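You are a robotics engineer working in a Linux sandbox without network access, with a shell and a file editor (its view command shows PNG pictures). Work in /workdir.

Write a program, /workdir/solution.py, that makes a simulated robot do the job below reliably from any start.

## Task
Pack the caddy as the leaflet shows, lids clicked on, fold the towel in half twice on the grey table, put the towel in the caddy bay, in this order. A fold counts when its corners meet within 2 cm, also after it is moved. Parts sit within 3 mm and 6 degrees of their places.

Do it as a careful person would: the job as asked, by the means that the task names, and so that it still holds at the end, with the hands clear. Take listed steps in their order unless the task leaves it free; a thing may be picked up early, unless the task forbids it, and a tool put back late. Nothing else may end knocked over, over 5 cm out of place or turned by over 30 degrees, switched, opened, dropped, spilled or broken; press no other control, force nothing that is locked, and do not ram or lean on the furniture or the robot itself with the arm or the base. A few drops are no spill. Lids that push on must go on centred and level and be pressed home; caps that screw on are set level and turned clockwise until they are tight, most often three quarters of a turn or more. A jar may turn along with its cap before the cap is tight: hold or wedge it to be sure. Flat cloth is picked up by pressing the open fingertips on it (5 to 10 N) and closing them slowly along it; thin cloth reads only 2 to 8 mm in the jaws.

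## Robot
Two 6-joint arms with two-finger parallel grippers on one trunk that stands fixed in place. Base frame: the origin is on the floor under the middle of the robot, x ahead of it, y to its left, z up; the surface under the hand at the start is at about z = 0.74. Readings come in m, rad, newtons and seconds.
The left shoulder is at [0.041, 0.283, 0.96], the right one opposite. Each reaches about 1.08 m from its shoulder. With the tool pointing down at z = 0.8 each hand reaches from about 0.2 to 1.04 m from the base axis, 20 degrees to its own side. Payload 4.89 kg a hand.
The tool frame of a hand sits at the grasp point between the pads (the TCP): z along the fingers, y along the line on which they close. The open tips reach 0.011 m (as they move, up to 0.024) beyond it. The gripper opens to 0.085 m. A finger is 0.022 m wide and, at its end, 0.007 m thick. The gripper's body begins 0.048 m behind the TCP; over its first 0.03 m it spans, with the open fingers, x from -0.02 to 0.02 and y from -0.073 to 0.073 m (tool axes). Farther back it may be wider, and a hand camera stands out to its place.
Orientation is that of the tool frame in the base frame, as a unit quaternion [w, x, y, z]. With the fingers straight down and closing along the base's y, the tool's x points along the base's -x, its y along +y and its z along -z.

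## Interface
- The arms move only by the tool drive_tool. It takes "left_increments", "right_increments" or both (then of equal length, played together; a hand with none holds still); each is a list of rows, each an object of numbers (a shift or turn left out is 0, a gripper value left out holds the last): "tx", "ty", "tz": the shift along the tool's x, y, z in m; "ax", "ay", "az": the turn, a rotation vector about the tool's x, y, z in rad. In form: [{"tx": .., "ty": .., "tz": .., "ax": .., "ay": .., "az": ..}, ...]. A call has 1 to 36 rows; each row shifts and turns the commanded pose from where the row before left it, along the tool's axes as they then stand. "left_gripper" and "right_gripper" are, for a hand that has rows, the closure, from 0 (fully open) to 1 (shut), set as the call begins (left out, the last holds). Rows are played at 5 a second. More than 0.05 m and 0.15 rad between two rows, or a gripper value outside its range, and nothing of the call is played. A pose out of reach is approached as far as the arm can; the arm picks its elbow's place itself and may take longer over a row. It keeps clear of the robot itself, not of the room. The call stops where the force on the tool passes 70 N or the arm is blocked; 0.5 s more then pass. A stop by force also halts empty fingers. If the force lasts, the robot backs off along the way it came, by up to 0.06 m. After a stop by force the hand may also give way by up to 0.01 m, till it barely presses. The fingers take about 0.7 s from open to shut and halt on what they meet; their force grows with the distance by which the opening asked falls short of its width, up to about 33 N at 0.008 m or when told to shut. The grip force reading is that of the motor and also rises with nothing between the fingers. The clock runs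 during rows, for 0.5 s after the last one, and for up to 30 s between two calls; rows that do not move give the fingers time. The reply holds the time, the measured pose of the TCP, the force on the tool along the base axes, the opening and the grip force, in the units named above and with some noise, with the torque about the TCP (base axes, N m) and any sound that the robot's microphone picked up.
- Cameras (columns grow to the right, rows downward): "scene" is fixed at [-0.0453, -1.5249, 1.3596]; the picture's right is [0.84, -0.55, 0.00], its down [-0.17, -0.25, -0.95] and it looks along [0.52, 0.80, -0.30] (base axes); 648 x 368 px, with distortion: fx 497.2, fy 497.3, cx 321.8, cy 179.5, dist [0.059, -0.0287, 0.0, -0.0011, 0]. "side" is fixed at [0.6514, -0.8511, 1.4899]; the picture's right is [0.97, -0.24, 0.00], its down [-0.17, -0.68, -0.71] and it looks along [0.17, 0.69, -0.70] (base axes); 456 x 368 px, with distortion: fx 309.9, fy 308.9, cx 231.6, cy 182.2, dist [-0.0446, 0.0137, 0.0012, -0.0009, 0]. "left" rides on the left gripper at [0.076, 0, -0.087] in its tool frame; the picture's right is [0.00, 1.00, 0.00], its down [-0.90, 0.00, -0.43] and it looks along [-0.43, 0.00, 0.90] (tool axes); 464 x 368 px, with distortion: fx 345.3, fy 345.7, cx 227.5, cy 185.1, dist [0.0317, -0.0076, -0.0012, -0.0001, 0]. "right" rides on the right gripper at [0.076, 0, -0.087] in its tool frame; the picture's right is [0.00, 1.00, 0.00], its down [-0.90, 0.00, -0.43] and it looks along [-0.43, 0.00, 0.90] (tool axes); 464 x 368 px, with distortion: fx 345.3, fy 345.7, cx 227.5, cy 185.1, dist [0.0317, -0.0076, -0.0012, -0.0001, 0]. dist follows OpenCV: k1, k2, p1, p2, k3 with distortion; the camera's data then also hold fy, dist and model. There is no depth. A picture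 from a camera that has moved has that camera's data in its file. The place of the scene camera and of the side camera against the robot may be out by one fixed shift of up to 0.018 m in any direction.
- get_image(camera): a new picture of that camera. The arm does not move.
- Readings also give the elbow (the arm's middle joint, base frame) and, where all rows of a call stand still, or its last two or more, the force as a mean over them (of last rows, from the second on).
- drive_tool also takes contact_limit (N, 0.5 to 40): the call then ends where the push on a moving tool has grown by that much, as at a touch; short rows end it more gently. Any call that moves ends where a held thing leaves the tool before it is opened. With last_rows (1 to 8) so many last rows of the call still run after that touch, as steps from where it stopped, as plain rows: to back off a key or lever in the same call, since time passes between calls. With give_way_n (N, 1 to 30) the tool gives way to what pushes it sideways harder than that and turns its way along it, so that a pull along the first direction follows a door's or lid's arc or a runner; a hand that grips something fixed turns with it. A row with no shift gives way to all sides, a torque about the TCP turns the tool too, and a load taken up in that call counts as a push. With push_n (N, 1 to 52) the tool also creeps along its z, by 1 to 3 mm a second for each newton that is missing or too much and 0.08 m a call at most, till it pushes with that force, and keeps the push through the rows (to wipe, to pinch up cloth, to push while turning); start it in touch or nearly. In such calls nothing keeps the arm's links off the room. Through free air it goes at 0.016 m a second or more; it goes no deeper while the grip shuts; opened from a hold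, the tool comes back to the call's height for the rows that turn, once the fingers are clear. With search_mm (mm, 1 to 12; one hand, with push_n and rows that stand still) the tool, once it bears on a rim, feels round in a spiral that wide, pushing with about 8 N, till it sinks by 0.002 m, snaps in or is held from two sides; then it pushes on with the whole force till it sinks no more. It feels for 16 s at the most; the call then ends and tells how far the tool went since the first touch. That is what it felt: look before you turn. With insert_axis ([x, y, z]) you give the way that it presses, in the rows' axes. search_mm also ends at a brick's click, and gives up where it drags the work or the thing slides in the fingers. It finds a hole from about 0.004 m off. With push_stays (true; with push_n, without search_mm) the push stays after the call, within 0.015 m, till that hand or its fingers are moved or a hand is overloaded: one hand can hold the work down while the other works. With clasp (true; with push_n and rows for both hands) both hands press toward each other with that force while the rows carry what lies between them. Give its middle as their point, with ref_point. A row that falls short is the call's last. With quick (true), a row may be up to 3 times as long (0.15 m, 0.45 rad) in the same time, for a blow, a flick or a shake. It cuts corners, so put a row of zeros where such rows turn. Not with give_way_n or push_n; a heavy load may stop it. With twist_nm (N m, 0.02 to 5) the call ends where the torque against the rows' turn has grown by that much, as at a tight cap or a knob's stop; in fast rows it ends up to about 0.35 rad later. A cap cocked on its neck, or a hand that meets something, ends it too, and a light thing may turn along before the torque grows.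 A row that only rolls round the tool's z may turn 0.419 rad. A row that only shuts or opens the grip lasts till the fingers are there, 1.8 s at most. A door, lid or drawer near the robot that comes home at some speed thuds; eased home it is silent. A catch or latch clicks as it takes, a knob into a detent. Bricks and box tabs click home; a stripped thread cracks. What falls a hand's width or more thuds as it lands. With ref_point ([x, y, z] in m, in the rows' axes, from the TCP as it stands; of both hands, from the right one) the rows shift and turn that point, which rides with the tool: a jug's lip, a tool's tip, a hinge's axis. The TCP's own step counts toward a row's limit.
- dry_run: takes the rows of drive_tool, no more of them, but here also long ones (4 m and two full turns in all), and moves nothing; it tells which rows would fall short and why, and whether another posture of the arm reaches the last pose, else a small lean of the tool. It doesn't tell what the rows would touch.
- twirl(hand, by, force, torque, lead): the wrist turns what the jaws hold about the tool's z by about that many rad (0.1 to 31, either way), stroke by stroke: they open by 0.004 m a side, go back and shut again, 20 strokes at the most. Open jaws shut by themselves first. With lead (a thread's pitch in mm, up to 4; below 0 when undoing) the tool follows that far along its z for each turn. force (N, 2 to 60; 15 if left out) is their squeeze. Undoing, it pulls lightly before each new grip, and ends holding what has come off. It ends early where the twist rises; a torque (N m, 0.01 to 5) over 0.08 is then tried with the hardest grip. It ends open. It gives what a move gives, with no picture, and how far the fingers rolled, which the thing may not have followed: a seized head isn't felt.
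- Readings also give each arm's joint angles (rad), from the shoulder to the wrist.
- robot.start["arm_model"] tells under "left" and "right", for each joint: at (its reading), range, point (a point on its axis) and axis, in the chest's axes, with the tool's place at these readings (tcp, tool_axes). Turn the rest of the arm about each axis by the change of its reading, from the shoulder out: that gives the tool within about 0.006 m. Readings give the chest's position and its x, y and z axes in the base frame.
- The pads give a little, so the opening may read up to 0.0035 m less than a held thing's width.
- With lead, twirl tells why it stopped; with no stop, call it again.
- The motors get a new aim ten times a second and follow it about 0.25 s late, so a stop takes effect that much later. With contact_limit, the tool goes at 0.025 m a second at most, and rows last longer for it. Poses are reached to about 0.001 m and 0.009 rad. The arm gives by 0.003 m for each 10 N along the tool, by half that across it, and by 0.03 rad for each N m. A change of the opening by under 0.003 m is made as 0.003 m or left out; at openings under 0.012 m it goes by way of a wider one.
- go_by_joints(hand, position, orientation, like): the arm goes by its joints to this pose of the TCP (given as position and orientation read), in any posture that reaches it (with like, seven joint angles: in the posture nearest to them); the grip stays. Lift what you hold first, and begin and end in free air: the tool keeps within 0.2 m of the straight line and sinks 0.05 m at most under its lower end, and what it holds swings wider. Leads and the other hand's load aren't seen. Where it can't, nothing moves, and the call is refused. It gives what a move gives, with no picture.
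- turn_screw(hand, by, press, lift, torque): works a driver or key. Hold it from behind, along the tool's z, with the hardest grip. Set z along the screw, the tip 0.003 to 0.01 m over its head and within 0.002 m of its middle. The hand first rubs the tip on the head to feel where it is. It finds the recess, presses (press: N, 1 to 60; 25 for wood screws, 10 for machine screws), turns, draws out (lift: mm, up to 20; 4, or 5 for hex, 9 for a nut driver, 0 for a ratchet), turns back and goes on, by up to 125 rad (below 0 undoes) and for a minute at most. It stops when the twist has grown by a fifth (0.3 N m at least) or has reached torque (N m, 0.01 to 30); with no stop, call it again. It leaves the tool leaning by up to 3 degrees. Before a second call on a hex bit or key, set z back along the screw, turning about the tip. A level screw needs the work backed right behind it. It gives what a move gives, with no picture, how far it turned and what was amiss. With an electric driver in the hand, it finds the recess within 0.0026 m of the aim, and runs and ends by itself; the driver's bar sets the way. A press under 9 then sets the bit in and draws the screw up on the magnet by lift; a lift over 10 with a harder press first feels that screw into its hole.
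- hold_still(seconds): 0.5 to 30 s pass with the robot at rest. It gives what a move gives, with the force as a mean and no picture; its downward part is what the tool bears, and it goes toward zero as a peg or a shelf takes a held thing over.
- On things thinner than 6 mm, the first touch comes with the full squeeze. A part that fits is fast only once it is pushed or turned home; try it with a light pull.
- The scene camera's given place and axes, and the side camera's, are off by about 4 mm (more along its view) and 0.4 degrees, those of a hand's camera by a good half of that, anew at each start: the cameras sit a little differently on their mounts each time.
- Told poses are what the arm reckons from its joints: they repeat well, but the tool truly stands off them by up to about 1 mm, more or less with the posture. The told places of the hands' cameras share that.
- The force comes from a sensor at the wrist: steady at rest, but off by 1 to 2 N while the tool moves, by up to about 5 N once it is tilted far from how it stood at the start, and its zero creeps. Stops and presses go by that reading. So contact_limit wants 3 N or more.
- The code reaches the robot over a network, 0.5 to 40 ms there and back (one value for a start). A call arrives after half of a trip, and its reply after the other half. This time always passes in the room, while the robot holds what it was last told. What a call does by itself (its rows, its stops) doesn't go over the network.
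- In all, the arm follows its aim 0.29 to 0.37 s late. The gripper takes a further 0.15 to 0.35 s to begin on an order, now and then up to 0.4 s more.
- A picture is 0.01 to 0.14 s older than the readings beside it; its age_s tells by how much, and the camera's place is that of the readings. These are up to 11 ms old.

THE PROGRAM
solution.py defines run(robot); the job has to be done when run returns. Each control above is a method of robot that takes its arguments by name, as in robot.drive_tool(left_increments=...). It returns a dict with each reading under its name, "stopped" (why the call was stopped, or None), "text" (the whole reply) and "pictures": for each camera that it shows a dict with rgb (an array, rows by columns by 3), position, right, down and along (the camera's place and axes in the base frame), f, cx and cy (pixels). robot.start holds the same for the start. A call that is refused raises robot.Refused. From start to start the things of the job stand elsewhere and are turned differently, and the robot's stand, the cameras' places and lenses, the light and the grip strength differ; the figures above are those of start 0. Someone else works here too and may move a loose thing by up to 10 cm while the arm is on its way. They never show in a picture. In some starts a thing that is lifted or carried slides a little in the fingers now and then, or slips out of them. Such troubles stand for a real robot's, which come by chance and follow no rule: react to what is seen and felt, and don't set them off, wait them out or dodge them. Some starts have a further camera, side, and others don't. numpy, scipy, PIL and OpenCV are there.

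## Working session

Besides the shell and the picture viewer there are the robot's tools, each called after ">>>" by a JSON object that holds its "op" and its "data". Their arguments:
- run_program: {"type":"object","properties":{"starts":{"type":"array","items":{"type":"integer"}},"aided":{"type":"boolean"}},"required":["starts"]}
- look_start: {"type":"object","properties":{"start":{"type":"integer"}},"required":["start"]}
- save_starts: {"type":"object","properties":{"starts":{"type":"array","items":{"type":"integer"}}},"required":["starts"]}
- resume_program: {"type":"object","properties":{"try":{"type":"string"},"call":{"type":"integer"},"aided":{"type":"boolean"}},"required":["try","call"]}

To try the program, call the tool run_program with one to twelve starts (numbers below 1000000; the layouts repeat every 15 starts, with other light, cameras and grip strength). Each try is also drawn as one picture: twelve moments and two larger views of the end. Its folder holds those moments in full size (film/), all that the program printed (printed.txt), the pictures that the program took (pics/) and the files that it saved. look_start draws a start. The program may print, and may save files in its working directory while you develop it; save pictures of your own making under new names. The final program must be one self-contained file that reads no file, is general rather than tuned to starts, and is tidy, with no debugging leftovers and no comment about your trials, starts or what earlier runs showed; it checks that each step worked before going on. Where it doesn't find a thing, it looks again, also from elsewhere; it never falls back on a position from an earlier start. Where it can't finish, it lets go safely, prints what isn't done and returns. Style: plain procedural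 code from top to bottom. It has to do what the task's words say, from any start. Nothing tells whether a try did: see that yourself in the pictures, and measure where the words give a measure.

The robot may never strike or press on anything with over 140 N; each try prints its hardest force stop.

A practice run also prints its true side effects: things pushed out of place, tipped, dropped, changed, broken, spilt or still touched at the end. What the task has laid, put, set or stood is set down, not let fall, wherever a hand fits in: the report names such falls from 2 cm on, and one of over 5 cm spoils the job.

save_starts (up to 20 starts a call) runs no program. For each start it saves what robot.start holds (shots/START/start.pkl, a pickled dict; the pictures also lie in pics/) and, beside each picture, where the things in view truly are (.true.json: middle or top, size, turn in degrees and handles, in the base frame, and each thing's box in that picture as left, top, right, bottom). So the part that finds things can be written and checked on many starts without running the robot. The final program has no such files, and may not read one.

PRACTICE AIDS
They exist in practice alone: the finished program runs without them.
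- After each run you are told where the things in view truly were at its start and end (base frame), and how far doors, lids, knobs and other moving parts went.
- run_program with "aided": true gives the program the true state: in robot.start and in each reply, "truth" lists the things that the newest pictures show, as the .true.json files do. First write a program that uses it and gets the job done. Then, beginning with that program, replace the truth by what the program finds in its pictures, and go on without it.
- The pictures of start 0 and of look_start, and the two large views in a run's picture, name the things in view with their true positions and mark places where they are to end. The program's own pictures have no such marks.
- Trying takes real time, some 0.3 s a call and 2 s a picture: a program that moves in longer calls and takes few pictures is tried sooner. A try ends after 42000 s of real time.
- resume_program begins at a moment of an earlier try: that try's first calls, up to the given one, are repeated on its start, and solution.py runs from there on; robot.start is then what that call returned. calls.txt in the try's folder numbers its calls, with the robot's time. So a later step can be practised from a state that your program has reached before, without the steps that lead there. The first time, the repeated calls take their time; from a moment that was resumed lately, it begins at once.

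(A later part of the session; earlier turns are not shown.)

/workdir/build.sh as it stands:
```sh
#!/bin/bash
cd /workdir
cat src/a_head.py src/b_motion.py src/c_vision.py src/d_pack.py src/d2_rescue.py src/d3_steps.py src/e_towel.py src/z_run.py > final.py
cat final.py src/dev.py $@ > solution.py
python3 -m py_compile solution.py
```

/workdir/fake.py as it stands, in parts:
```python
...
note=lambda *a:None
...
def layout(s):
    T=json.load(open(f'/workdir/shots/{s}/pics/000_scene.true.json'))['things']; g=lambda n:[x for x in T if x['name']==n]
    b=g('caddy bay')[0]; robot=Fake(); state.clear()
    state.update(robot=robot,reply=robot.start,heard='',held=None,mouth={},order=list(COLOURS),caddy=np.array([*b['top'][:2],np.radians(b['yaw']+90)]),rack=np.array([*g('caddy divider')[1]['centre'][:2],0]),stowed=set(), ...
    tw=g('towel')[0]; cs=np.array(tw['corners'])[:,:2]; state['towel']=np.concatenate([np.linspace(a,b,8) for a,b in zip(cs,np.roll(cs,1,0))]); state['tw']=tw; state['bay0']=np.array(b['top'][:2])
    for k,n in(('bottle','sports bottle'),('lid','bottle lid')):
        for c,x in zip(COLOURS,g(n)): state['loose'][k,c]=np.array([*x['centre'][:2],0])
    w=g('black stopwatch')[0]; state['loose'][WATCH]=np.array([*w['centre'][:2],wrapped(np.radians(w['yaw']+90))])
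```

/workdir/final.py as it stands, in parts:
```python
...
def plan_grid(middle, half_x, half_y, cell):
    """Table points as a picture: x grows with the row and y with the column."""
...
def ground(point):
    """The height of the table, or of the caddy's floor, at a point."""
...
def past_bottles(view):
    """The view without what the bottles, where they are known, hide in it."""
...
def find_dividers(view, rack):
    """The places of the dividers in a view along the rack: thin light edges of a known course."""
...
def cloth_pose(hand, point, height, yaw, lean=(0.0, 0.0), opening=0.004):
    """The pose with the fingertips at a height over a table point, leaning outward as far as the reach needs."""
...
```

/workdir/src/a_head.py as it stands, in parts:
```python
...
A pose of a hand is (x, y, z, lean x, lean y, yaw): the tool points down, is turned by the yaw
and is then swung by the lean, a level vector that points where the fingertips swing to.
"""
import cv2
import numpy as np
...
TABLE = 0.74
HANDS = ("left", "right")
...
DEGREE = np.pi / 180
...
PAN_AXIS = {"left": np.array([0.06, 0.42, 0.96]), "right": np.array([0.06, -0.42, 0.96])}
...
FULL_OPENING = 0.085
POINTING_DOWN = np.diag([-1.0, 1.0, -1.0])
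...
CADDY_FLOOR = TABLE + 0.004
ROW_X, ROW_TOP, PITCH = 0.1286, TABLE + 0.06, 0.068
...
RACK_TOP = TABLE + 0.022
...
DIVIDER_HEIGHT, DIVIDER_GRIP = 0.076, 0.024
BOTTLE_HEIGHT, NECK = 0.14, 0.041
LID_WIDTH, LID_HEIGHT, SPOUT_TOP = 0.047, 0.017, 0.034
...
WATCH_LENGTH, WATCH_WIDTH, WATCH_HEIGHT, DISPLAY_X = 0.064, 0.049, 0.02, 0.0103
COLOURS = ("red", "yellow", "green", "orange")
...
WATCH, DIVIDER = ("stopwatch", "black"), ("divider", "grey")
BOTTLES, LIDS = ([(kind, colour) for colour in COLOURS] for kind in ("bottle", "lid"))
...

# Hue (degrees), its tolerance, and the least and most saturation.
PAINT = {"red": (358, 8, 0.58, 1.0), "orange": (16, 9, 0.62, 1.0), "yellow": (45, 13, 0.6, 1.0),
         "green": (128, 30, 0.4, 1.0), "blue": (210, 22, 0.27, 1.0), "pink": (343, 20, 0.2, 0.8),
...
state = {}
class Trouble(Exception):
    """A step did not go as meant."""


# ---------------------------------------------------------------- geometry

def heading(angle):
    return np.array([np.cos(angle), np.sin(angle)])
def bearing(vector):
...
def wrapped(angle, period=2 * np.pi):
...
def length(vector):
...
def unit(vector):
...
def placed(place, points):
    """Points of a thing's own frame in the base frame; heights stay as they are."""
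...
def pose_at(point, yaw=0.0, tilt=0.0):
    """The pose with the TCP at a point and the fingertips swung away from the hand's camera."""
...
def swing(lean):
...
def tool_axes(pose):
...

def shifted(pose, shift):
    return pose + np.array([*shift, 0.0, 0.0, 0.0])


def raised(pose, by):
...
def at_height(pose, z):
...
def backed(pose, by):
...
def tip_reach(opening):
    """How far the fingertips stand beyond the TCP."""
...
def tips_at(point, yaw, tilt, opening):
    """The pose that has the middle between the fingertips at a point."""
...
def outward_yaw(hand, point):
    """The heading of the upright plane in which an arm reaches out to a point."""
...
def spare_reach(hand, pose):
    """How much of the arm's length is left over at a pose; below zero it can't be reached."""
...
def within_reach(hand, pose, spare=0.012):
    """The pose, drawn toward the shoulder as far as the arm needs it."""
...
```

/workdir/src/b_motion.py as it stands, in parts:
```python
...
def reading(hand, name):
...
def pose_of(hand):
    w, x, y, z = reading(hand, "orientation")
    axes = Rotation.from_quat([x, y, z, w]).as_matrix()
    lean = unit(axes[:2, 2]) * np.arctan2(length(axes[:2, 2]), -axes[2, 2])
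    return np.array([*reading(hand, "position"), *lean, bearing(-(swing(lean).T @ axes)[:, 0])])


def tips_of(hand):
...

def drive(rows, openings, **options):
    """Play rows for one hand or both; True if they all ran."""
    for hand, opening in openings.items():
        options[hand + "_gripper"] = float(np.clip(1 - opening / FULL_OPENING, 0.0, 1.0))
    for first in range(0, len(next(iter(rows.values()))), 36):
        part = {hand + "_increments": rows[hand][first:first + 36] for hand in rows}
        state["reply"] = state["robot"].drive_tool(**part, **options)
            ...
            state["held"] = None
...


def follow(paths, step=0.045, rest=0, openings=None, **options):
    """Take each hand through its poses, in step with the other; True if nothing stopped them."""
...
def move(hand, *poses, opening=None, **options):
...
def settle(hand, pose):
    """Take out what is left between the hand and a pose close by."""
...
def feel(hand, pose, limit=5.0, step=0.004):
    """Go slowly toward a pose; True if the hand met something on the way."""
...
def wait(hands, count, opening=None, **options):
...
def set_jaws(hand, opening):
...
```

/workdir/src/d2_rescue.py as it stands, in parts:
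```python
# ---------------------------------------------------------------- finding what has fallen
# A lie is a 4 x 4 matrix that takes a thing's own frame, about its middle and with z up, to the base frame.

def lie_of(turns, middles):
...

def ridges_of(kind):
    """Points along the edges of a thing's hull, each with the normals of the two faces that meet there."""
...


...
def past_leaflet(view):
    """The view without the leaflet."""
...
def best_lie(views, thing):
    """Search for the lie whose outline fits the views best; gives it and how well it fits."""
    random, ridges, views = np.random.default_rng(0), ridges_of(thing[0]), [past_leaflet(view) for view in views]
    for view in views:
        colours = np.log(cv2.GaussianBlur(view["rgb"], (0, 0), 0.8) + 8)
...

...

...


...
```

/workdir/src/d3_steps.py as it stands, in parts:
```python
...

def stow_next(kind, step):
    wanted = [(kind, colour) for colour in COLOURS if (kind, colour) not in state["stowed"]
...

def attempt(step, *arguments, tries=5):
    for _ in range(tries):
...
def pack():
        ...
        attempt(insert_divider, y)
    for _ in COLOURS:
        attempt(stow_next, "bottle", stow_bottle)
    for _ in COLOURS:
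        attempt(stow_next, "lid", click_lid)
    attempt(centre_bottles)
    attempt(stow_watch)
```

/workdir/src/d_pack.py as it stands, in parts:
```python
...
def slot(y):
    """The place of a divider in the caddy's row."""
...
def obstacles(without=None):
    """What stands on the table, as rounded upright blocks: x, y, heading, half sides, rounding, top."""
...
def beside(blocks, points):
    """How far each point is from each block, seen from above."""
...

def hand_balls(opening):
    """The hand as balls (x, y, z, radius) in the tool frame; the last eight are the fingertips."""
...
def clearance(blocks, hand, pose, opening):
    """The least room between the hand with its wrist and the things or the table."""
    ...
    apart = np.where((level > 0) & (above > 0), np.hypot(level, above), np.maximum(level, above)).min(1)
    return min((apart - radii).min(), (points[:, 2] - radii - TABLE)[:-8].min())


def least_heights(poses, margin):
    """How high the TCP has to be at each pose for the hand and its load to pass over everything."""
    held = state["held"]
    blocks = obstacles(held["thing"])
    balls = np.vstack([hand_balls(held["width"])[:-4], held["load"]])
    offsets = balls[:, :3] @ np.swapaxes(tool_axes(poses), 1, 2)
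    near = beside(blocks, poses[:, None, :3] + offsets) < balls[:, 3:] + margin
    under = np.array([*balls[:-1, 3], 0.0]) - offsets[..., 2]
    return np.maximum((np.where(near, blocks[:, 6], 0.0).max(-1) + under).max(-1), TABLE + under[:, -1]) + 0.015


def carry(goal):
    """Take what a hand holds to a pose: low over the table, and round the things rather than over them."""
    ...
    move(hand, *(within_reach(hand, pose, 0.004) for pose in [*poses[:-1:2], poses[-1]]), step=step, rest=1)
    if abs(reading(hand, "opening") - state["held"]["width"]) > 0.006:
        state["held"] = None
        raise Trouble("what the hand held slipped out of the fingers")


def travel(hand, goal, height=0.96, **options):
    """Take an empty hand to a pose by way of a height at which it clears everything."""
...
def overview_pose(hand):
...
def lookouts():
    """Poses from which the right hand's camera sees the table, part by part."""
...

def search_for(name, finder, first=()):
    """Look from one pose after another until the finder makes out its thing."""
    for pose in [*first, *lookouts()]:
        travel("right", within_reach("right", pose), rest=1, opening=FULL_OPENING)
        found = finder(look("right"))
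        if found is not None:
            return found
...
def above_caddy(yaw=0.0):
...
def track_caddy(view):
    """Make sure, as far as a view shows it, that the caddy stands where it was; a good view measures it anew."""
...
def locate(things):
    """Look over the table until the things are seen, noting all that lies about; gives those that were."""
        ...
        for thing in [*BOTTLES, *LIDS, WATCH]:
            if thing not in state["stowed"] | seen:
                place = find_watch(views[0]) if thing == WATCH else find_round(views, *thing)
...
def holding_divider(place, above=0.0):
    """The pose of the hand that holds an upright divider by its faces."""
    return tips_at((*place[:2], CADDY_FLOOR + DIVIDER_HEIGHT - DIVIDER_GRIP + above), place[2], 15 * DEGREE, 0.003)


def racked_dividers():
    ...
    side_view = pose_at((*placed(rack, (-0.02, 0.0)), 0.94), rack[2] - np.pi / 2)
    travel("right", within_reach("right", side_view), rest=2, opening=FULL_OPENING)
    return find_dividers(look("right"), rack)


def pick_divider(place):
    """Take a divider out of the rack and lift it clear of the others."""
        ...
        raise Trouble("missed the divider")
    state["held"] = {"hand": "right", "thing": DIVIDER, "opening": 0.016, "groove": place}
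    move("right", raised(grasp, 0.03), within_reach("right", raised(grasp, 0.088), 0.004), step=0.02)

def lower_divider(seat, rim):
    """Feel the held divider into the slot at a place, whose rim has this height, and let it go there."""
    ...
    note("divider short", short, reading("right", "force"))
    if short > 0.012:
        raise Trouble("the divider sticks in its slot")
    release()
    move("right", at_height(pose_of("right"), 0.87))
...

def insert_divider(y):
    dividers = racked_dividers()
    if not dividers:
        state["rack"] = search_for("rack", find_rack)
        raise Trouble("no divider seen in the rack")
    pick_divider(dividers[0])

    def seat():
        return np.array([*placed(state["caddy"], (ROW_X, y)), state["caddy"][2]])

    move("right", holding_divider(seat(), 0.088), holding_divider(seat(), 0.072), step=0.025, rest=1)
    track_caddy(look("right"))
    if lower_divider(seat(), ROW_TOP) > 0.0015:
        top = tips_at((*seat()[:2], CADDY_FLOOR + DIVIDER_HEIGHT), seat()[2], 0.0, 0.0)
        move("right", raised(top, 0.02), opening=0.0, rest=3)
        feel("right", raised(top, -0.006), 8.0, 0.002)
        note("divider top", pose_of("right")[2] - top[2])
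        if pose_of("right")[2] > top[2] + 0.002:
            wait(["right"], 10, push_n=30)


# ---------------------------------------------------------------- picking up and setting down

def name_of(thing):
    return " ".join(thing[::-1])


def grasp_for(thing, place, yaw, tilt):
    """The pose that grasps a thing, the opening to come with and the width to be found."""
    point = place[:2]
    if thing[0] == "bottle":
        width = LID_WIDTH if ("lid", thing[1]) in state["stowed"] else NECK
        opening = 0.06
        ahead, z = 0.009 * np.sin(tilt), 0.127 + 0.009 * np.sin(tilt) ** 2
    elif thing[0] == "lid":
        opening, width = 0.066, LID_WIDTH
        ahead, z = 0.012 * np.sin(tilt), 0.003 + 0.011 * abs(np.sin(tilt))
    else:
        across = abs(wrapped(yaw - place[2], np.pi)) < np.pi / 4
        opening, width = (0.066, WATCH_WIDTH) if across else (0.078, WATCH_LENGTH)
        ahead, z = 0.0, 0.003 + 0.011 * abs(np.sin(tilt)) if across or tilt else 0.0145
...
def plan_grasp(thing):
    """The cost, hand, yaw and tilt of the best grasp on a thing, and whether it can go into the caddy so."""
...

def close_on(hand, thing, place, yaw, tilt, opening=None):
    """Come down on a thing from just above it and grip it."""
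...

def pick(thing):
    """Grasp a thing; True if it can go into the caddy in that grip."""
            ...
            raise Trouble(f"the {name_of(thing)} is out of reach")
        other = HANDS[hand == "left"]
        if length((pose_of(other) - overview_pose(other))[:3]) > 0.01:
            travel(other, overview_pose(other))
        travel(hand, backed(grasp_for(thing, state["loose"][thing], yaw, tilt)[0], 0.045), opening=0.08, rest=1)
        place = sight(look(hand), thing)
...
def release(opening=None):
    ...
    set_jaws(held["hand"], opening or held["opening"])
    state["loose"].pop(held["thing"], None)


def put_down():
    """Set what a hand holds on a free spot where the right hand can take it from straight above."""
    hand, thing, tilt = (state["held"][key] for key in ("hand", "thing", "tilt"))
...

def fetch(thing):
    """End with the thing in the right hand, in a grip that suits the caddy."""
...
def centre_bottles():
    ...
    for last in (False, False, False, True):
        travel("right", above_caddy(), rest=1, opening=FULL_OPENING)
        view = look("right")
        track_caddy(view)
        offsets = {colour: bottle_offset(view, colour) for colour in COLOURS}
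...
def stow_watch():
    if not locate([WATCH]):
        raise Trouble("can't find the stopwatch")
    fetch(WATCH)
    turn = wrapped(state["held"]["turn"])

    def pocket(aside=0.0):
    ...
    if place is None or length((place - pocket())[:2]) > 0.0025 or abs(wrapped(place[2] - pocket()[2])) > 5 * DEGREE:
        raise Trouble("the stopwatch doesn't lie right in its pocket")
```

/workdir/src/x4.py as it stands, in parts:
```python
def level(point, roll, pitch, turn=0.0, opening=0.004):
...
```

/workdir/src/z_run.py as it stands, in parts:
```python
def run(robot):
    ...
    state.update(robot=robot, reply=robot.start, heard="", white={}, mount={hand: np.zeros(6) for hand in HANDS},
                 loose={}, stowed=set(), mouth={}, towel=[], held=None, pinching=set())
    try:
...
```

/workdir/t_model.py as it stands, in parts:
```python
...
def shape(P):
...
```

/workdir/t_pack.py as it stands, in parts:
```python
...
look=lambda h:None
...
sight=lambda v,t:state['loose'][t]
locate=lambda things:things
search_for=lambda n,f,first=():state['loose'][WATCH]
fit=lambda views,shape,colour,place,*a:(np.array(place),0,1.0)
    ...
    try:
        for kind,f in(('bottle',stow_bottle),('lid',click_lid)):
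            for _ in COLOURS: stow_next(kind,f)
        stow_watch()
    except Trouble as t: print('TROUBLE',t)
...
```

View /workdir/v/g.png

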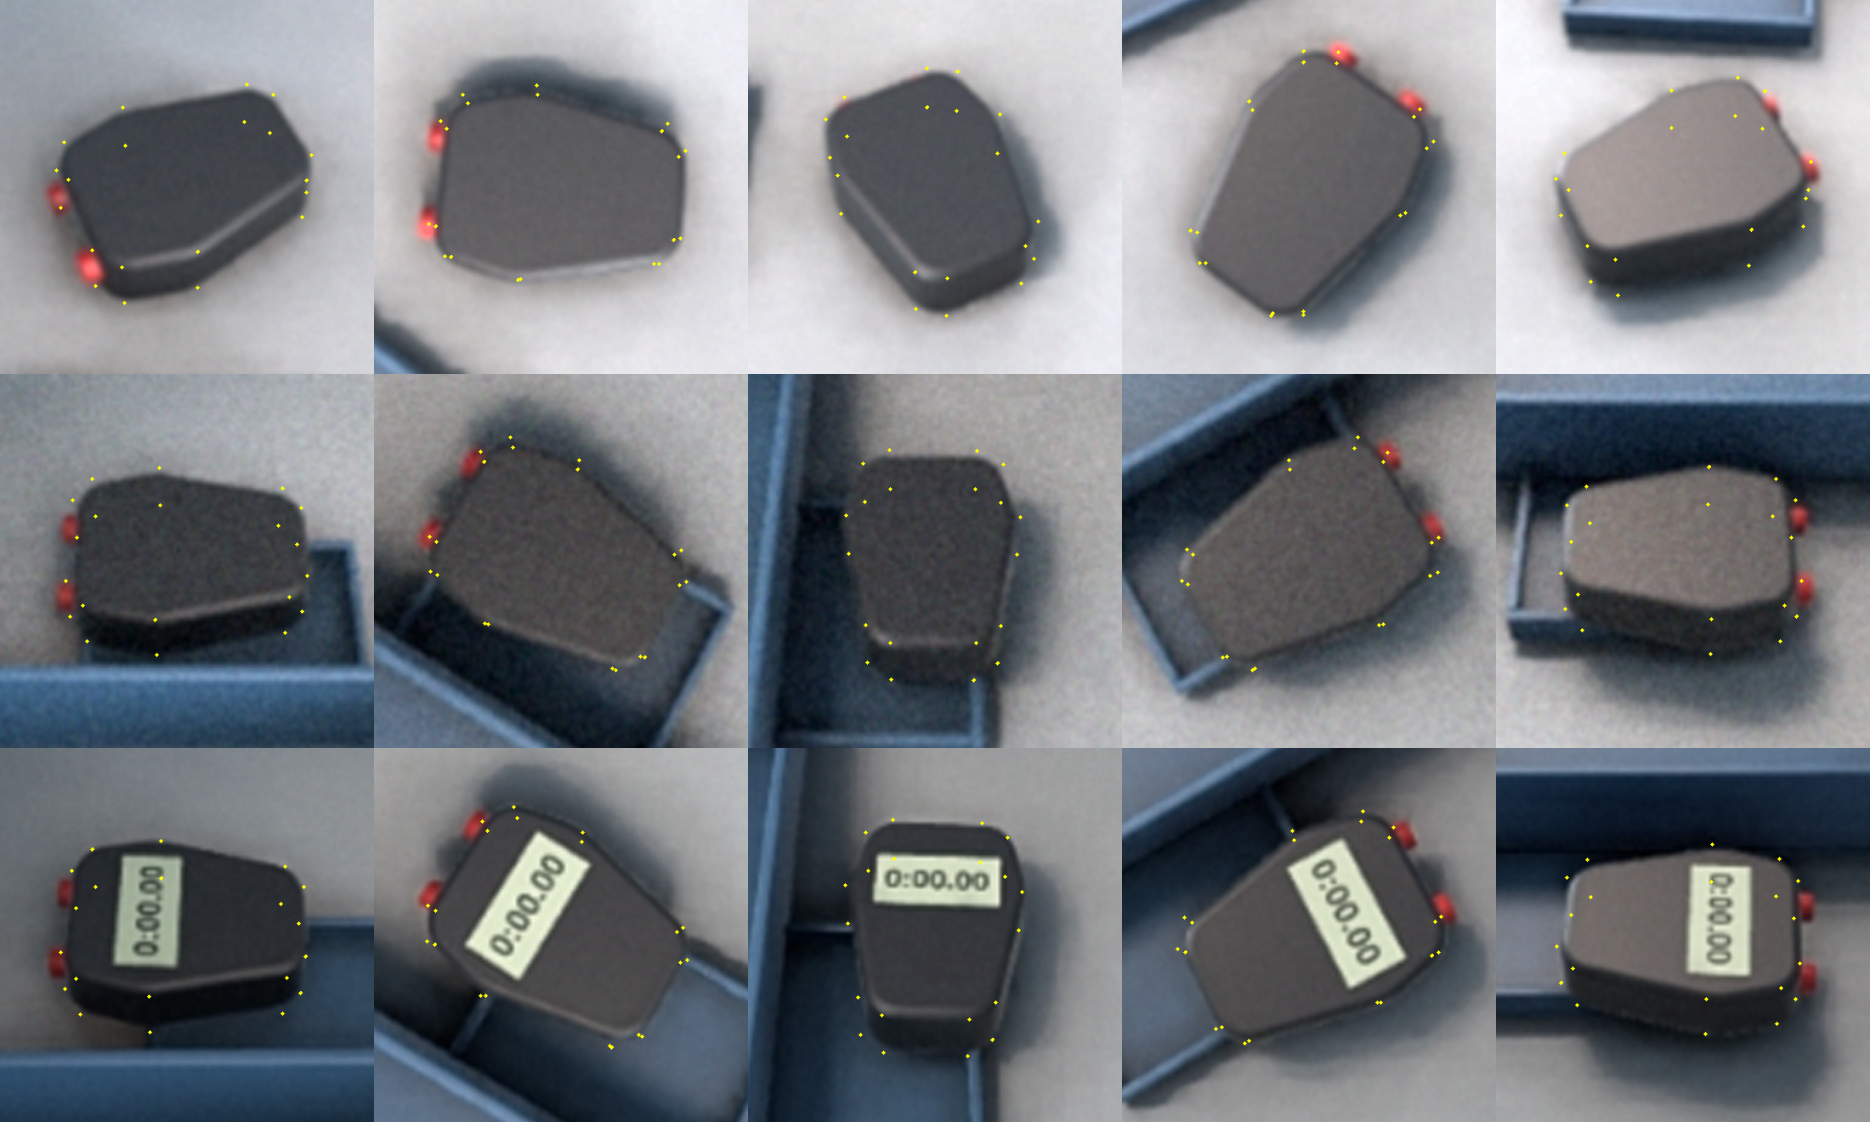

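```bash
cd /workdir && cp -r src src_bak_019 && python3 - <<'E'
def sub(f,a,b,n=1):
    s=open(f).read(); assert s.count(a)>=1,(f,a); 
    if n==1: assert s.count(a)==1,(f,a,s.count(a))
    open(f,'w').write(s.replace(a,b))
A,B,P,R,S,Z='src/a_head.py','src/b_motion.py','src/d_pack.py','src/d2_rescue.py','src/d3_steps.py','src/z_run.py'
sub(A,'''and is then swung by the lean, a level vector that points where the fingertips swing to.
''','''and is then swung by the lean, a level vector that points where the fingertips swing to.
A lie is a 4 x 4 matrix that takes a thing's own frame, about its middle and with z up, to the base frame.
''')
sub(A,'''def shifted(pose, shift):''','''def pose_from(position, axes):
    lean = unit(axes[:2, 2]) * np.arctan2(length(axes[:2, 2]), -axes[2, 2])
    return np.array([*position, *lean, bearing(-(swing(lean).T @ axes)[:, 0])])


def lie_of(turns, middles):
    lies = np.zeros((*np.shape(middles)[:-1], 4, 4))
    lies[..., :3, :3], lies[..., :3, 3], lies[..., 3, 3] = turns, middles, 1.0
    return lies


def lying_points(lie, points):
    return points @ lie[:3, :3].T + lie[:3, 3]


def corners_of(kind):
    """The corners of a thing's convex hull in its own frame."""
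    if kind == "divider":
        half = [(0.0315, -0.038), (0.0315, 0.018), (0.0157, 0.038)]
        return np.array([(side * x, y, z) for x, z in half for side in (-1, 1) for y in (-0.0015, 0.0015)])
    if kind == "stopwatch":
        half = [(0.031, 0.0125), (0.026, 0.0195), (0.008, 0.0235), (-0.026, 0.0165), (-0.031, 0.0105)]
        return np.array([(x, side * y, z) for x, y in half for side in (-1, 1) for z in (-0.0085, 0.0085)])
    profile = {"bottle": [(0.028, -0.068), (0.028, 0.042), (NECK / 2, 0.07)],
               "lid": [(LID_WIDTH / 2, -0.008), (LID_WIDTH / 2, 0.008)]}[kind]
    return np.array([(*(radius * heading(k * np.pi / 8)), z) for radius, z in profile for k in range(16)])


def shifted(pose, shift):''')
sub(B,'''    axes = Rotation.from_quat([x, y, z, w]).as_matrix()
    lean = unit(axes[:2, 2]) * np.arctan2(length(axes[:2, 2]), -axes[2, 2])
    return np.array([*reading(hand, "position"), *lean, bearing(-(swing(lean).T @ axes)[:, 0])])
''','''    return pose_from(reading(hand, "position"), Rotation.from_quat([x, y, z, w]).as_matrix())
''')
sub(B,'''def drive(rows, openings, **options):''','''def note_slip():
    """Keep in mind where the held thing was lost, and break the step off."""
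    held, state["held"] = state["held"], None
    if held["thing"] not in state["stowed"]:
        state["loose"].pop(held["thing"], None)
        state["fallen"][held["thing"]] = tips_of(held["hand"])
    raise Trouble(f"the {name_of(held['thing'])} slipped out of the fingers")


def drive(rows, openings, **options):''')
sub(B,'''            state["held"] = None
            raise Trouble("what the hand held slipped out of the fingers")
''','''            note_slip()
''')
sub(P,'''def name_of(thing):
    return " ".join(thing[::-1])


''','')
sub(A,'''    """A step did not go as meant."""
''','''    """A step did not go as meant."""


def name_of(thing):
    return " ".join(thing[::-1])
''')
sub(P,'''    return min((apart - radii).min(), (points[:, 2] - radii - TABLE)[:-8].min())
''','''    return min((apart - radii).min(), (off_table(points) - radii)[:-8].min())
''')
sub(P,'''def hand_balls(opening):''','''def off_table(points):
    """How far points are above the table or before its edge."""
    return np.maximum(points[:, 2] - TABLE, state["edge"] - points[:, 0])


def hand_balls(opening):''')
sub(P,'''    """How high the TCP has to be at each pose for the hand and its load to pass over everything."""
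    held = state["held"]
    blocks = obstacles(held["thing"])
    balls = np.vstack([hand_balls(held["width"])[:-4], held["load"]])
    offsets = balls[:, :3] @ np.swapaxes(tool_axes(poses), 1, 2)
    near = beside(blocks, poses[:, None, :3] + offsets) < balls[:, 3:] + margin
    under = np.array([*balls[:-1, 3], 0.0]) - offsets[..., 2]
    return np.maximum((np.where(near, blocks[:, 6], 0.0).max(-1) + under).max(-1), TABLE + under[:, -1]) + 0.015
''','''    """How high the TCP has to be at each pose to pass over everything, also if the load sags in the fingers."""
    held = state["held"]
    blocks, own = obstacles(held["thing"]), hand_balls(held["width"])[:-4]
    balls = np.vstack([own, held["load"]])
    offsets = balls[:, :3] @ np.swapaxes(tool_axes(poses), 1, 2)
    near = beside(blocks, poses[:, None, :3] + offsets) < balls[:, 3:] + margin
    under = np.r_[own[:, 3] - 0.015, np.zeros(len(held["load"]))] - offsets[..., 2]
    return (np.where(near, blocks[:, 6] + 0.03, TABLE + 0.021).max(-1) + under).max(-1)
''')
sub(P,'''    if abs(reading(hand, "opening") - state["held"]["width"]) > 0.006:
        state["held"] = None
        raise Trouble("what the hand held slipped out of the fingers")
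''','''    if not grips(hand, state["held"]["width"]):
        note_slip()
''')
sub(P,'''def carry(goal):''','''def grips(hand, width):
    """Whether the fingers have halted on something of this width."""
    return max(width - 0.006, 0.0005) < reading(hand, "opening") < width + 0.006


def carry(goal):''')
sub(P,'''def search_for(name, finder, first=()):
    """Look from one pose after another until the finder makes out its thing."""
    for pose in [*first, *lookouts()]:
        travel("right", within_reach("right", pose), rest=1, opening=FULL_OPENING)
        found = finder(look("right"))
''','''def view_from(pose):
    travel("right", within_reach("right", pose), rest=2, opening=FULL_OPENING)
    return look("right")


def search_for(name, finder, first=()):
    """Look from one pose after another until the finder makes out its thing."""
    for pose in [*first, *lookouts()]:
        found = finder(view_from(pose))
''')
sub(P,'''        travel("right", within_reach("right", pose), rest=1, opening=FULL_OPENING)
        views = [look("right"), *views[-2:]]
''','''        views = [view_from(pose), *views[-2:]]
''')
sub(P,'''            if thing not in state["stowed"] | seen:''','''            if thing not in state["stowed"] | seen and thing not in state["fallen"]:''')
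sub(P,'''    return tips_at((*place[:2], CADDY_FLOOR + DIVIDER_HEIGHT - DIVIDER_GRIP + above), place[2], 15 * DEGREE, 0.003)
''','''    tilt = state["held"]["tilt"] if state["held"] else 15 * DEGREE
    return tips_at((*place[:2], CADDY_FLOOR + DIVIDER_HEIGHT - DIVIDER_GRIP + above), place[2], tilt, 0.003)
''')
sub(P,'''    travel("right", within_reach("right", side_view), rest=2, opening=FULL_OPENING)
    return find_dividers(look("right"), rack)
''','''    return find_dividers(view_from(side_view), rack)
''')
sub(P,'''    state["held"] = {"hand": "right", "thing": DIVIDER, "opening": 0.016, "groove": place}
''','''    state["held"] = {"hand": "right", "thing": DIVIDER, "opening": 0.016, "tilt": 15 * DEGREE, "groove": place}
''')
sub(P,'''    if short > 0.012:
        raise Trouble("the divider sticks in its slot")
''','''    if short > entry - 0.012:
        raise Trouble("the divider sticks in its slot")
''')
s=open(P).read(); i=s.index('def insert_divider(y):'); j=s.index('# ---------------------------------------------------------------- picking up')
s=s[:i]+'''def press_divider(seat):
    """Press a divider home with the shut fingers on its top; True if it is down."""
    top = tips_at((*seat[:2], CADDY_FLOOR + DIVIDER_HEIGHT), seat[2], 0.0, 0.0)
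    move("right", raised(top, 0.06), opening=0.0, rest=3)
    feel("right", raised(top, -0.006), 8.0, 0.004)
    note("divider top", pose_of("right")[2] - top[2])
    for push in (20, 35):
        if pose_of("right")[2] > top[2] + 0.0015:
            wait(["right"], 10, push_n=push)
    down = pose_of("right")[2] < top[2] + 0.002
    move("right", raised(top, 0.06))
    return down


'''+s[j:]
i=s.index('def close_on('); j=s.index('def pick(thing)')
s=s[:i]+'''def take_hold(hand, thing, lie, grasp, opening, width):
    """Come up to a thing from close by and grip it."""
    move(hand, backed(grasp, 0.035), opening=opening)
    if feel(hand, grasp, 5.0, 0.005) and length((pose_of(hand) - grasp)[:3]) > 0.003:
        move(hand, backed(grasp, 0.045))
        raise Trouble(f"the fingers met something at the {name_of(thing)}")
    settle(hand, grasp)
    set_jaws(hand, width - 0.008)
    if not grips(hand, width):
        set_jaws(hand, opening)
        move(hand, backed(grasp, 0.045))
        raise Trouble(f"missed the {name_of(thing)}")
    grip = in_tool(grasp, lie)
    corners = lying_points(grip, corners_of(thing[0]))
    load = np.vstack([corners, (corners + grip[:3, 3]) / 2])[::1 + (len(corners) > 20)]
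    state["held"] = {"hand": hand, "thing": thing, "width": width, "opening": opening, "grip": grip, "tilt": tilt_in(grip),
                     "load": np.c_[load, np.full(len(load), 0.003)]}


def close_on(hand, thing, place, yaw, tilt, opening=None):
    """Grip a thing that stands at a place."""
    grasp, usual, width = grasp_for(thing, place, yaw, tilt)
    lie = lie_of(Rotation.from_rotvec((0.0, 0.0, place[2])).as_matrix(), (*place[:2], ground(place) + MIDDLE[thing[0]]))
    take_hold(hand, thing, lie, grasp, opening or usual, width)
    state["held"]["turn"] = wrapped(yaw - place[2])


def make_way(hand):
    """Take the other hand out of this one's way."""
    other = HANDS[hand == "left"]
    if length((pose_of(other) - overview_pose(other))[:3]) > 0.01:
        travel(other, overview_pose(other))


'''+s[j:]
s=s.replace('''        other = HANDS[hand == "left"]
        if length((pose_of(other) - overview_pose(other))[:3]) > 0.01:
            travel(other, overview_pose(other))
        travel(hand, backed(grasp_for''','''        make_way(hand)
        travel(hand, backed(grasp_for''')
s=s.replace('''    state["loose"].pop(held["thing"], None)


def put_down''','''    state["loose"].pop(held["thing"], None)
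    state["fallen"].pop(held["thing"], None)


def put_down''')
i=s.index('def put_down('); j=s.index('def fetch(')
s=s[:i]+'''def lowering(thing, grip, opening):
    """The pose that sets a gripped thing on the table at the origin, as nearly upright as the hand can lean there.

    A divider is laid flat. Also gives the angle by which the thing is still off.
    """
    up = POINTING_DOWN @ (grip[:3, 1] * np.copysign(1, -grip[2, 1]) if thing == DIVIDER else grip[:3, 2])
    needed = np.arctan2(length(up[:2]), up[2])
    balls, corners = hand_balls(opening), lying_points(grip, corners_of(thing[0]))
    for lean in np.arange(min(needed, 70 * DEGREE), -1e-6, -4 * DEGREE):
        pose = np.array([0.0, 0.0, 0.0, *(lean * unit(up[:2])), 0.0])
        axes = tool_axes(pose)
        lows = balls[:, :3] @ axes[2] - balls[:, 3]
        lowest = min((corners @ axes[2]).min(), lows[-8:].min())
        if lows[:-8].min() > lowest + 0.002:
            break
    return shifted(pose, (*(-axes[:2] @ grip[:3, 3]), TABLE - lowest)), needed - lean


def free_places(thing, lie, flat):
    """Places to set down a thing that has this lie at heading zero, those with the most room first.

    A flat divider goes to the table's edge with its top standing out, where it can be taken by its faces.
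    """
    hand = state["held"]["hand"]
    here, turns = pose_of(hand), np.array([0, 30, -30, 60, -60, 90, -90, 120, -120]) * DEGREE
    spots = plan_grid((0.78, state["rack"][1] + 0.15), 0.1, 0.45, 0.01).reshape(-1, 2)
    if thing == DIVIDER and flat:
        spots = np.array([(state["edge"] + 0.008, y) for y in np.arange(-0.8, 0.2, 0.01) if abs(y - PAN_AXIS[hand][1]) > 0.27])
        yaw = np.clip(wrapped(np.pi - bearing(lie[:, 2]) - 0.5) + 0.5, -170 * DEGREE, 170 * DEGREE)
    room = np.minimum(beside(obstacles(thing), spots).min(1), 0.085)
    cost = 0.05 * (length(spots - state["caddy"][:2]) + np.abs(length(spots - here[:2]) - 0.08)) - room
    for spot in spots[np.argsort(cost)[:400]]:
        outward = outward_yaw(hand, spot)
        for turned in [yaw] if thing == DIVIDER and flat else [here[5] + outward - outward_yaw(hand, here), *(outward + turns)]:
            yield np.array([*spot, np.clip(turned, -170 * DEGREE, 170 * DEGREE)])


def put_down():
    """Set what a hand holds on a free spot where the right hand can take it again."""
    hand, thing, grip, opening = (state["held"][key] for key in ("hand", "thing", "grip", "opening"))
    blocks, (low, off) = obstacles(thing), lowering(thing, grip, opening)
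    lie = lie_of(tool_axes(low), low[:3]) @ grip
    for place in free_places(thing, lie, off < 0.1):
        pose = np.array([*placed(place, low[:3]), *placed((0.0, 0.0, place[2]), low[3:5]), place[2]])
        if (spare_reach("right", pose_at((*place[:2], lie[2, 3] + 0.1))) > 0.025
                and min(spare_reach(hand, raised(pose, up)) for up in (0.0, 0.1)) > 0.01
                and min(clearance(blocks, hand, backed(pose, back), opening) for back in (0.0, 0.05)) > 0.001):
            break
    else:
        raise Trouble("no free spot on the table")
    carry(raised(pose, 0.012))
    feel(hand, raised(pose, -0.015), 4.0)
    doubtful = thing in state["fallen"]
    release()
    state["fallen" if doubtful else "loose"][thing] = np.array([*place[:2], wrapped(place[2] + bearing(lie[:, 0])) * (thing == WATCH)])
    move(hand, backed(pose_of(hand), 0.05), step=0.02)


'''+s[j:]
s=s.replace('''def grasp_for(thing, place, yaw, tilt):''','''def in_tool(pose, lie):
    """A lie as seen from the tool frame of a pose: the grip."""
    return np.linalg.inv(lie_of(tool_axes(pose), pose[:3])) @ lie


def tilt_in(grip):
    """The tilt of a hand with this grip when the thing is upright."""
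    return np.arctan2(-grip[0, 2], -grip[2, 2])


def grasp_for(thing, place, yaw, tilt):''')
s=s.replace('''    if not locate([WATCH]):
        raise Trouble("can't find the stopwatch")
    fetch(WATCH)
    turn = wrapped(state["held"]["turn"])
''','''    fetch(WATCH)
    turn = state["held"]["turn"]
''')
s=s.replace('''        raise Trouble("the stopwatch doesn't lie right in its pocket")''','''        state["fallen"][WATCH] = pocket()
        raise Trouble("the stopwatch doesn't lie right in its pocket")
    state["stowed"].add(WATCH)''')
s=s.replace('''    travel("right", above_caddy(), rest=1, opening=FULL_OPENING)
    track_caddy(look("right"))
    note("watch off"''','''    track_caddy(view_from(above_caddy()))
    note("watch off"''')
s=s.replace('''        travel("right", above_caddy(), rest=1, opening=FULL_OPENING)
        view = look("right")
''','''        view = view_from(above_caddy())
''')
open(P,'w').write(s)
sub(A,'''
# Hue (degrees)''','''MIDDLE = {"bottle": BOTTLE_HEIGHT / 2, "lid": LID_HEIGHT / 2, "stopwatch": WATCH_HEIGHT / 2}

# Hue (degrees)''')
s=open(R).read()
s='''# ---------------------------------------------------------------- finding what has fallen

'''+s[s.index('def ridges_of'):]
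s=s.replace('''    random, ridges, views = np.random.default_rng(0), ridges_of(thing[0]), [past_leaflet(view) for view in views]
''','''    random, ridges = np.random.default_rng(0), ridges_of(thing[0])
    views = [past_leaflet(past_bottles(view)) for view in views]
''')
s+='''

def at_rest(thing, lie):
    """A lie put on the ground if it nearly is, and for a round thing with its y axis level."""
    lie = lie.copy()
    if thing[0] in ("bottle", "lid"):
        lie[:3, 1] = unit(np.cross((0.0, 0.0, 1.0), lie[:3, 2]))
        lie[:3, 0] = np.cross(lie[:3, 1], lie[:3, 2])
    gap = lying_points(lie, corners_of(thing[0]))[:, 2].min() - ground(lie[:, 3])
    lie[2, 3] -= gap * (gap < 0.004)
    return lie


def find_fallen(thing):
    """How a thing lies, seen from five sides: where it was lost, or else where the lookouts show it."""
    point = state["fallen"].setdefault(thing, state["loose"].get(thing))
    state["loose"].pop(thing, None)
    make_way("right")
    for _ in range(4):
        if point is None:
            point = best_lie([view_from(pose) for pose in lookouts()[1:5]], thing)[0][:3, 3]
        sides = [tips_at((*point[:2], TABLE + 0.03), yaw * DEGREE, tilt * DEGREE, FULL_OPENING)
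                 for yaw, tilt in ((-90, 20), (-60, -10), (0, 22), (60, -10), (90, 20))]
        lie, score = best_lie([view_from(backed(pose, 0.21)) for pose in sides], thing)
        note("lie", thing, round(score, 2), lie[:3, 3], "axes", lie[:3, 2], lie[:3, 1])
        if score > 0.56 and length(lie[:2, 3] - point[:2]) < 0.05:
            state["fallen"][thing] = lie[:3, 3]
            return at_rest(thing, lie)
        point = lie[:3, 3] if score > 0.56 else None
    state["fallen"][thing] = None
    raise Trouble(f"can't find the {name_of(thing)}")


# ---------------------------------------------------------------- picking up what has fallen

def holds_on(kind):
    """Where the fingers can close on a thing: a point, a line and a width in its own frame, and the tips' depth."""
    x, y, z = np.eye(3)
    around = [np.array([*heading(angle * DEGREE), 0.0]) for angle in range(10, 180, 20)]
    if kind == "bottle":
        heights = ((0.066, NECK), (0.038, 0.056), (0.015, 0.052), (-0.015, 0.056), (-0.05, 0.056))
        return [(height * z, line, width, 0.008) for height, width in heights for line in around]
    if kind == "lid":
        return [(0 * z, line, LID_WIDTH, depth) for line in around for depth in (0.009, 0.004)]
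    if kind == "stopwatch":
        holds = [(0.008 * x, y, WATCH_WIDTH), (0 * x, z, WATCH_HEIGHT), (0 * x, x, WATCH_LENGTH)]
        return [(*hold, depth) for hold in holds for depth in (0.007, 0.002)]
    return [((DIVIDER_HEIGHT / 2 - DIVIDER_GRIP) * z, y, 0.003, 0.0), (0 * z, y, 0.003, -0.016),
            (-0.005 * z, x, 0.063, 0.0015), (0 * z, z, DIVIDER_HEIGHT, 0.0015)]


def grasps_on(thing, lie):
    """The poses, openings and widths that grip a lying thing with the fingers off the ground and the palm off it."""
    half = np.abs(corners_of(thing[0])).max(0)
    for point, line, width, depth in holds_on(thing[0]):
        opening, first = min(width + 0.014, FULL_OPENING), unit(np.cross(line, (0.0, 0.0, 1.0) if line[2] == 0 else (1.0, 0.0, 0.0)))
        ways = Rotation.from_rotvec(np.outer(np.arange(0, 360, 10) * DEGREE, line)).apply(first)
        for way in ways[(ways @ lie[2, :3] < 0.1) & (ways @ point < 0.008 * (length(point) < 0.01) + 1e-6)]:
            for closing in (line, -line):
                axes = lie[:3, :3] @ np.array([np.cross(closing, way), closing, way]).T
                pose = pose_from(lying_points(lie, point + (depth - tip_reach(width)) * way), axes)
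                balls = hand_balls(width)
                points = pose[:3] + balls[:, :3] @ axes.T
                apart = length(np.maximum(np.abs((points - lie[:3, 3]) @ lie[:3, :3]) - half, 0.0)) - balls[:, 3]
                if apart[:6].min() > 0 and off_table(points[-8:] - (0, 0, ground(pose) - TABLE)).min() > 0.003:
                    yield pose, opening, width


def fits_slot(hand, grip, width):
    """Whether a divider can go into the row in this grip."""
    tips = lying_points(np.linalg.inv(grip), np.array([0.0, 0.0, tip_reach(width)]))
    return (hand == "right" and width < 0.01 and length(tips - (0.0, 0.0, DIVIDER_HEIGHT / 2 - DIVIDER_GRIP)) < 0.0005
            and -11 * DEGREE < tilt_in(grip) < 41 * DEGREE)


def plan_rescue(thing, lie):
    """The hand, pose, opening and width of the free grasp that brings a fallen thing nearest to upright, or None."""
    blocks, plans = obstacles(thing), []
    for pose, opening, width in grasps_on(thing, lie):
        grip, tilt = in_tool(pose, lie), length(pose[3:5])
        for hand in ["right"] if thing == DIVIDER else HANDS:
            direct = thing == DIVIDER and fits_slot(hand, grip, width)
            if tilt > 70 * DEGREE and not direct or abs(pose[5]) > 170 * DEGREE:
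                continue
            spare = min(spare_reach(hand, way) for way in (pose, backed(pose, 0.045), raised(pose, 0.05)))
            room = spare > 0.005 and min(clearance(blocks, hand, backed(pose, back), opening) for back in (0, 0.025, 0.05))
            if room > 0.0005:
                low, off = lowering(thing, grip, opening)
                turns = abs(tilt_in(grip)) - 4.0 if direct else 4 * off + length(low[3:5])
                cost = (turns + tilt + 0.25 * abs(pose[5] - outward_yaw(hand, pose)) + 0.2 * (hand == "left")
                        + 40 * max(0.0, 0.016 - spare) + 80 * max(0.0, 0.01 - room) + 0.5 * (width > 0.0635)
                        + 30 * (tips_to_middle(grip, width) if thing[0] in ("lid", "stopwatch") else 0.0))
                plans.append((cost, hand, pose, opening, width))
    return min(plans, key=lambda plan: plan[0])[1:] if plans else None


def tips_to_middle(grip, width):
    return grip[2, 3] - tip_reach(width)


def drag(thing, lie):
    """Slide a thing that can't be gripped where it lies toward open space, with a fingertip on its top."""
    blocks, corners = obstacles(thing), lying_points(lie, corners_of(thing[0]))
    shifts = np.array([(*(0.04 * heading(angle * DEGREE)), 0.0) for angle in range(0, 360, 20)])
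    rooms = [sum(np.minimum(beside(blocks, corners + share * shift).min(1), 0.03).mean() for share in (0.25, 0.5, 1.0))
             - 0.1 * abs(lie[0, 3] + shift[0] - 0.78) for shift in shifts]
    hand = "right" if lie[1, 3] < 0.1 else "left"
    poses = [cloth_pose(hand, lie[:, 3], lie[2, 3] - TABLE, yaw * DEGREE, opening=0.0) for yaw in range(-90, 91, 30)]
    pose = max(poses, key=lambda pose: clearance(blocks, hand, raised(pose, 0.01), 0.0))
    make_way(hand)
    travel(hand, raised(pose, 0.08), opening=0.0, rest=3)
    if feel(hand, raised(pose, -0.004), 4.0):
        follow({hand: [shifted(pose_of(hand), shifts[np.argmax(rooms)])]}, step=0.005, push_n=4)


def seize(thing, lie, plan):
    hand, grasp, opening, width = plan
    note("seize", plan, "off", lowering(thing, in_tool(grasp, lie), opening))
    make_way(hand)
    travel(hand, backed(grasp, 0.045), opening=opening, rest=1)
    take_hold(hand, thing, lie, grasp, opening, width)


def stand_up(thing):
    """Find a bottle, a lid or the stopwatch, however it lies, and see to it that it stands upright."""
    for _ in range(5):
        lie = find_fallen(thing)
        if lie[2, 2] > np.cos(10 * DEGREE) and lie[2, 3] < ground(lie[:, 3]) + MIDDLE[thing[0]] + 0.005:
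            del state["fallen"][thing]
            state["loose"][thing] = np.array([*lie[:2, 3], bearing(lie[:, 0]) * (thing == WATCH)])
            return
        plan = plan_rescue(thing, lie)
        if plan:
            seize(thing, lie, plan)
            put_down()
        else:
            drag(thing, lie)
    raise Trouble(f"can't stand the {name_of(thing)} up")


def recover_divider():
    """Take a stray divider so that it can go into the row; False if those in the rack have to go first."""
    if not state["loose"]:
        locate([])
    for _ in range(6):
        lie = find_fallen(DIVIDER)
        plan = plan_rescue(DIVIDER, lie)
        if plan:
            seize(DIVIDER, lie, plan)
            if fits_slot(*(state["held"][key] for key in ("hand", "grip", "width"))):
                return True
            put_down()
        elif state["racked"]:
            return False
        else:
            drag(DIVIDER, lie)
    raise Trouble("can't get a good grip on a stray divider")


'''
open(R,'w').write(s)
s=open(S).read()
i=s.index('def stow_next'); j=s.index('def attempt')
s=s[:i]+'''def insert_divider(y):
    """Fill the slot at this y of the caddy's row."""
    state["racked"] = racked_dividers()
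    if len(state["racked"] + state["filled"]) < 3 and DIVIDER not in state["fallen"]:
        state["rack"] = search_for("rack", find_rack)
        state["racked"] = racked_dividers()
    stray = len(state["racked"] + state["filled"]) < 3 and recover_divider()
    if stray:
        carry(holding_divider(slot(y), 0.088))
    else:
        pick_divider(state["racked"].pop(0))
    move("right", holding_divider(slot(y), 0.088), holding_divider(slot(y), 0.072), step=0.025, rest=1)
    track_caddy(look("right"))
    if (lower_divider(slot(y), ROW_TOP) > 0.0015 or stray) and not press_divider(slot(y)):
        state["fallen"][DIVIDER] = slot(y)
        raise Trouble("the divider doesn't go home")
    state["filled"].append(y)


def stow_next(things):
    """Stow one of the things: one that has fallen, or else the one that is easiest to grasp."""
    things = [thing for thing in things if thing not in state["stowed"]]
    fallen = [thing for thing in things if thing in state["fallen"]]
    seen = [] if fallen or not things else locate(things)
    if things and not seen:
        seen = (fallen or things)[:1]
        stand_up(seen[0])
    if seen:
        kind, colour = min(seen, key=lambda thing: plan_grasp(thing)[0])
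        stow_watch() if kind == "stopwatch" else {"bottle": stow_bottle, "lid": click_lid}[kind](colour)


def let_go():
    """Put whatever a hand holds down in a safe place."""
    held = state["held"]
    try:
        if held and "groove" in held:
            move("right", at_height(pose_of("right"), holding_divider(held["groove"], 0.088)[2]),
                 within_reach("right", holding_divider(held["groove"], 0.088), 0.004), step=0.025)
            lower_divider(held["groove"], RACK_TOP)
        elif held and held["thing"] in state["stowed"]:
            release()
        elif held:
            put_down()
    except Trouble:
        if state["held"]:
            feel(held["hand"], at_height(pose_of(held["hand"]), TABLE + 0.02), 4.0)
            release()
            state["fallen"][held["thing"]] = tips_of(held["hand"])


'''+s[j:]
s=s.replace('''    for _ in COLOURS:
        attempt(stow_next, "bottle", stow_bottle)
    for _ in COLOURS:
        attempt(stow_next, "lid", click_lid)
    attempt(centre_bottles)
    attempt(stow_watch)
''','''    state["racked"] = []
    for things in [BOTTLES] * 4 + [LIDS] * 4:
        attempt(stow_next, things)
    attempt(centre_bottles)
    attempt(stow_next, [WATCH])
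''')
open(S,'w').write(s)
sub(Z,'loose={}, stowed','racked=[], filled=[], fallen={}, loose={}, stowed')
sub('fake.py',"stowed=set(),loose={})","stowed=set(),loose={},racked=[],filled=[-.068,0,.068],fallen={},edge=.595)")
sub('t_pack.py',"""        for kind,f in(('bottle',stow_bottle),('lid',click_lid)):
            for _ in COLOURS: stow_next(kind,f)
        stow_watch()""","""        for things in [BOTTLES]*4+[LIDS]*4+[[WATCH]]: stow_next(things)""")
sub('t_pack.py',"locate=lambda things:things","locate=lambda things:things\nview_from=lambda pose:travel('right',within_reach('right',pose),opening=.085)")
E
./build.sh && time python3 t_pack.py 0 3 5 7 9 11
```

```text
0 sim 225 cpu 25.2
3 sim 231 cpu 25.7
5 sim 206 cpu 23.0
7 sim 218 cpu 27.0
9 sim 202 cpu 24.1
11 sim 213 cpu 27.8
real	2m35.586s
user	2m20.780s
sys	0m2.571s
```

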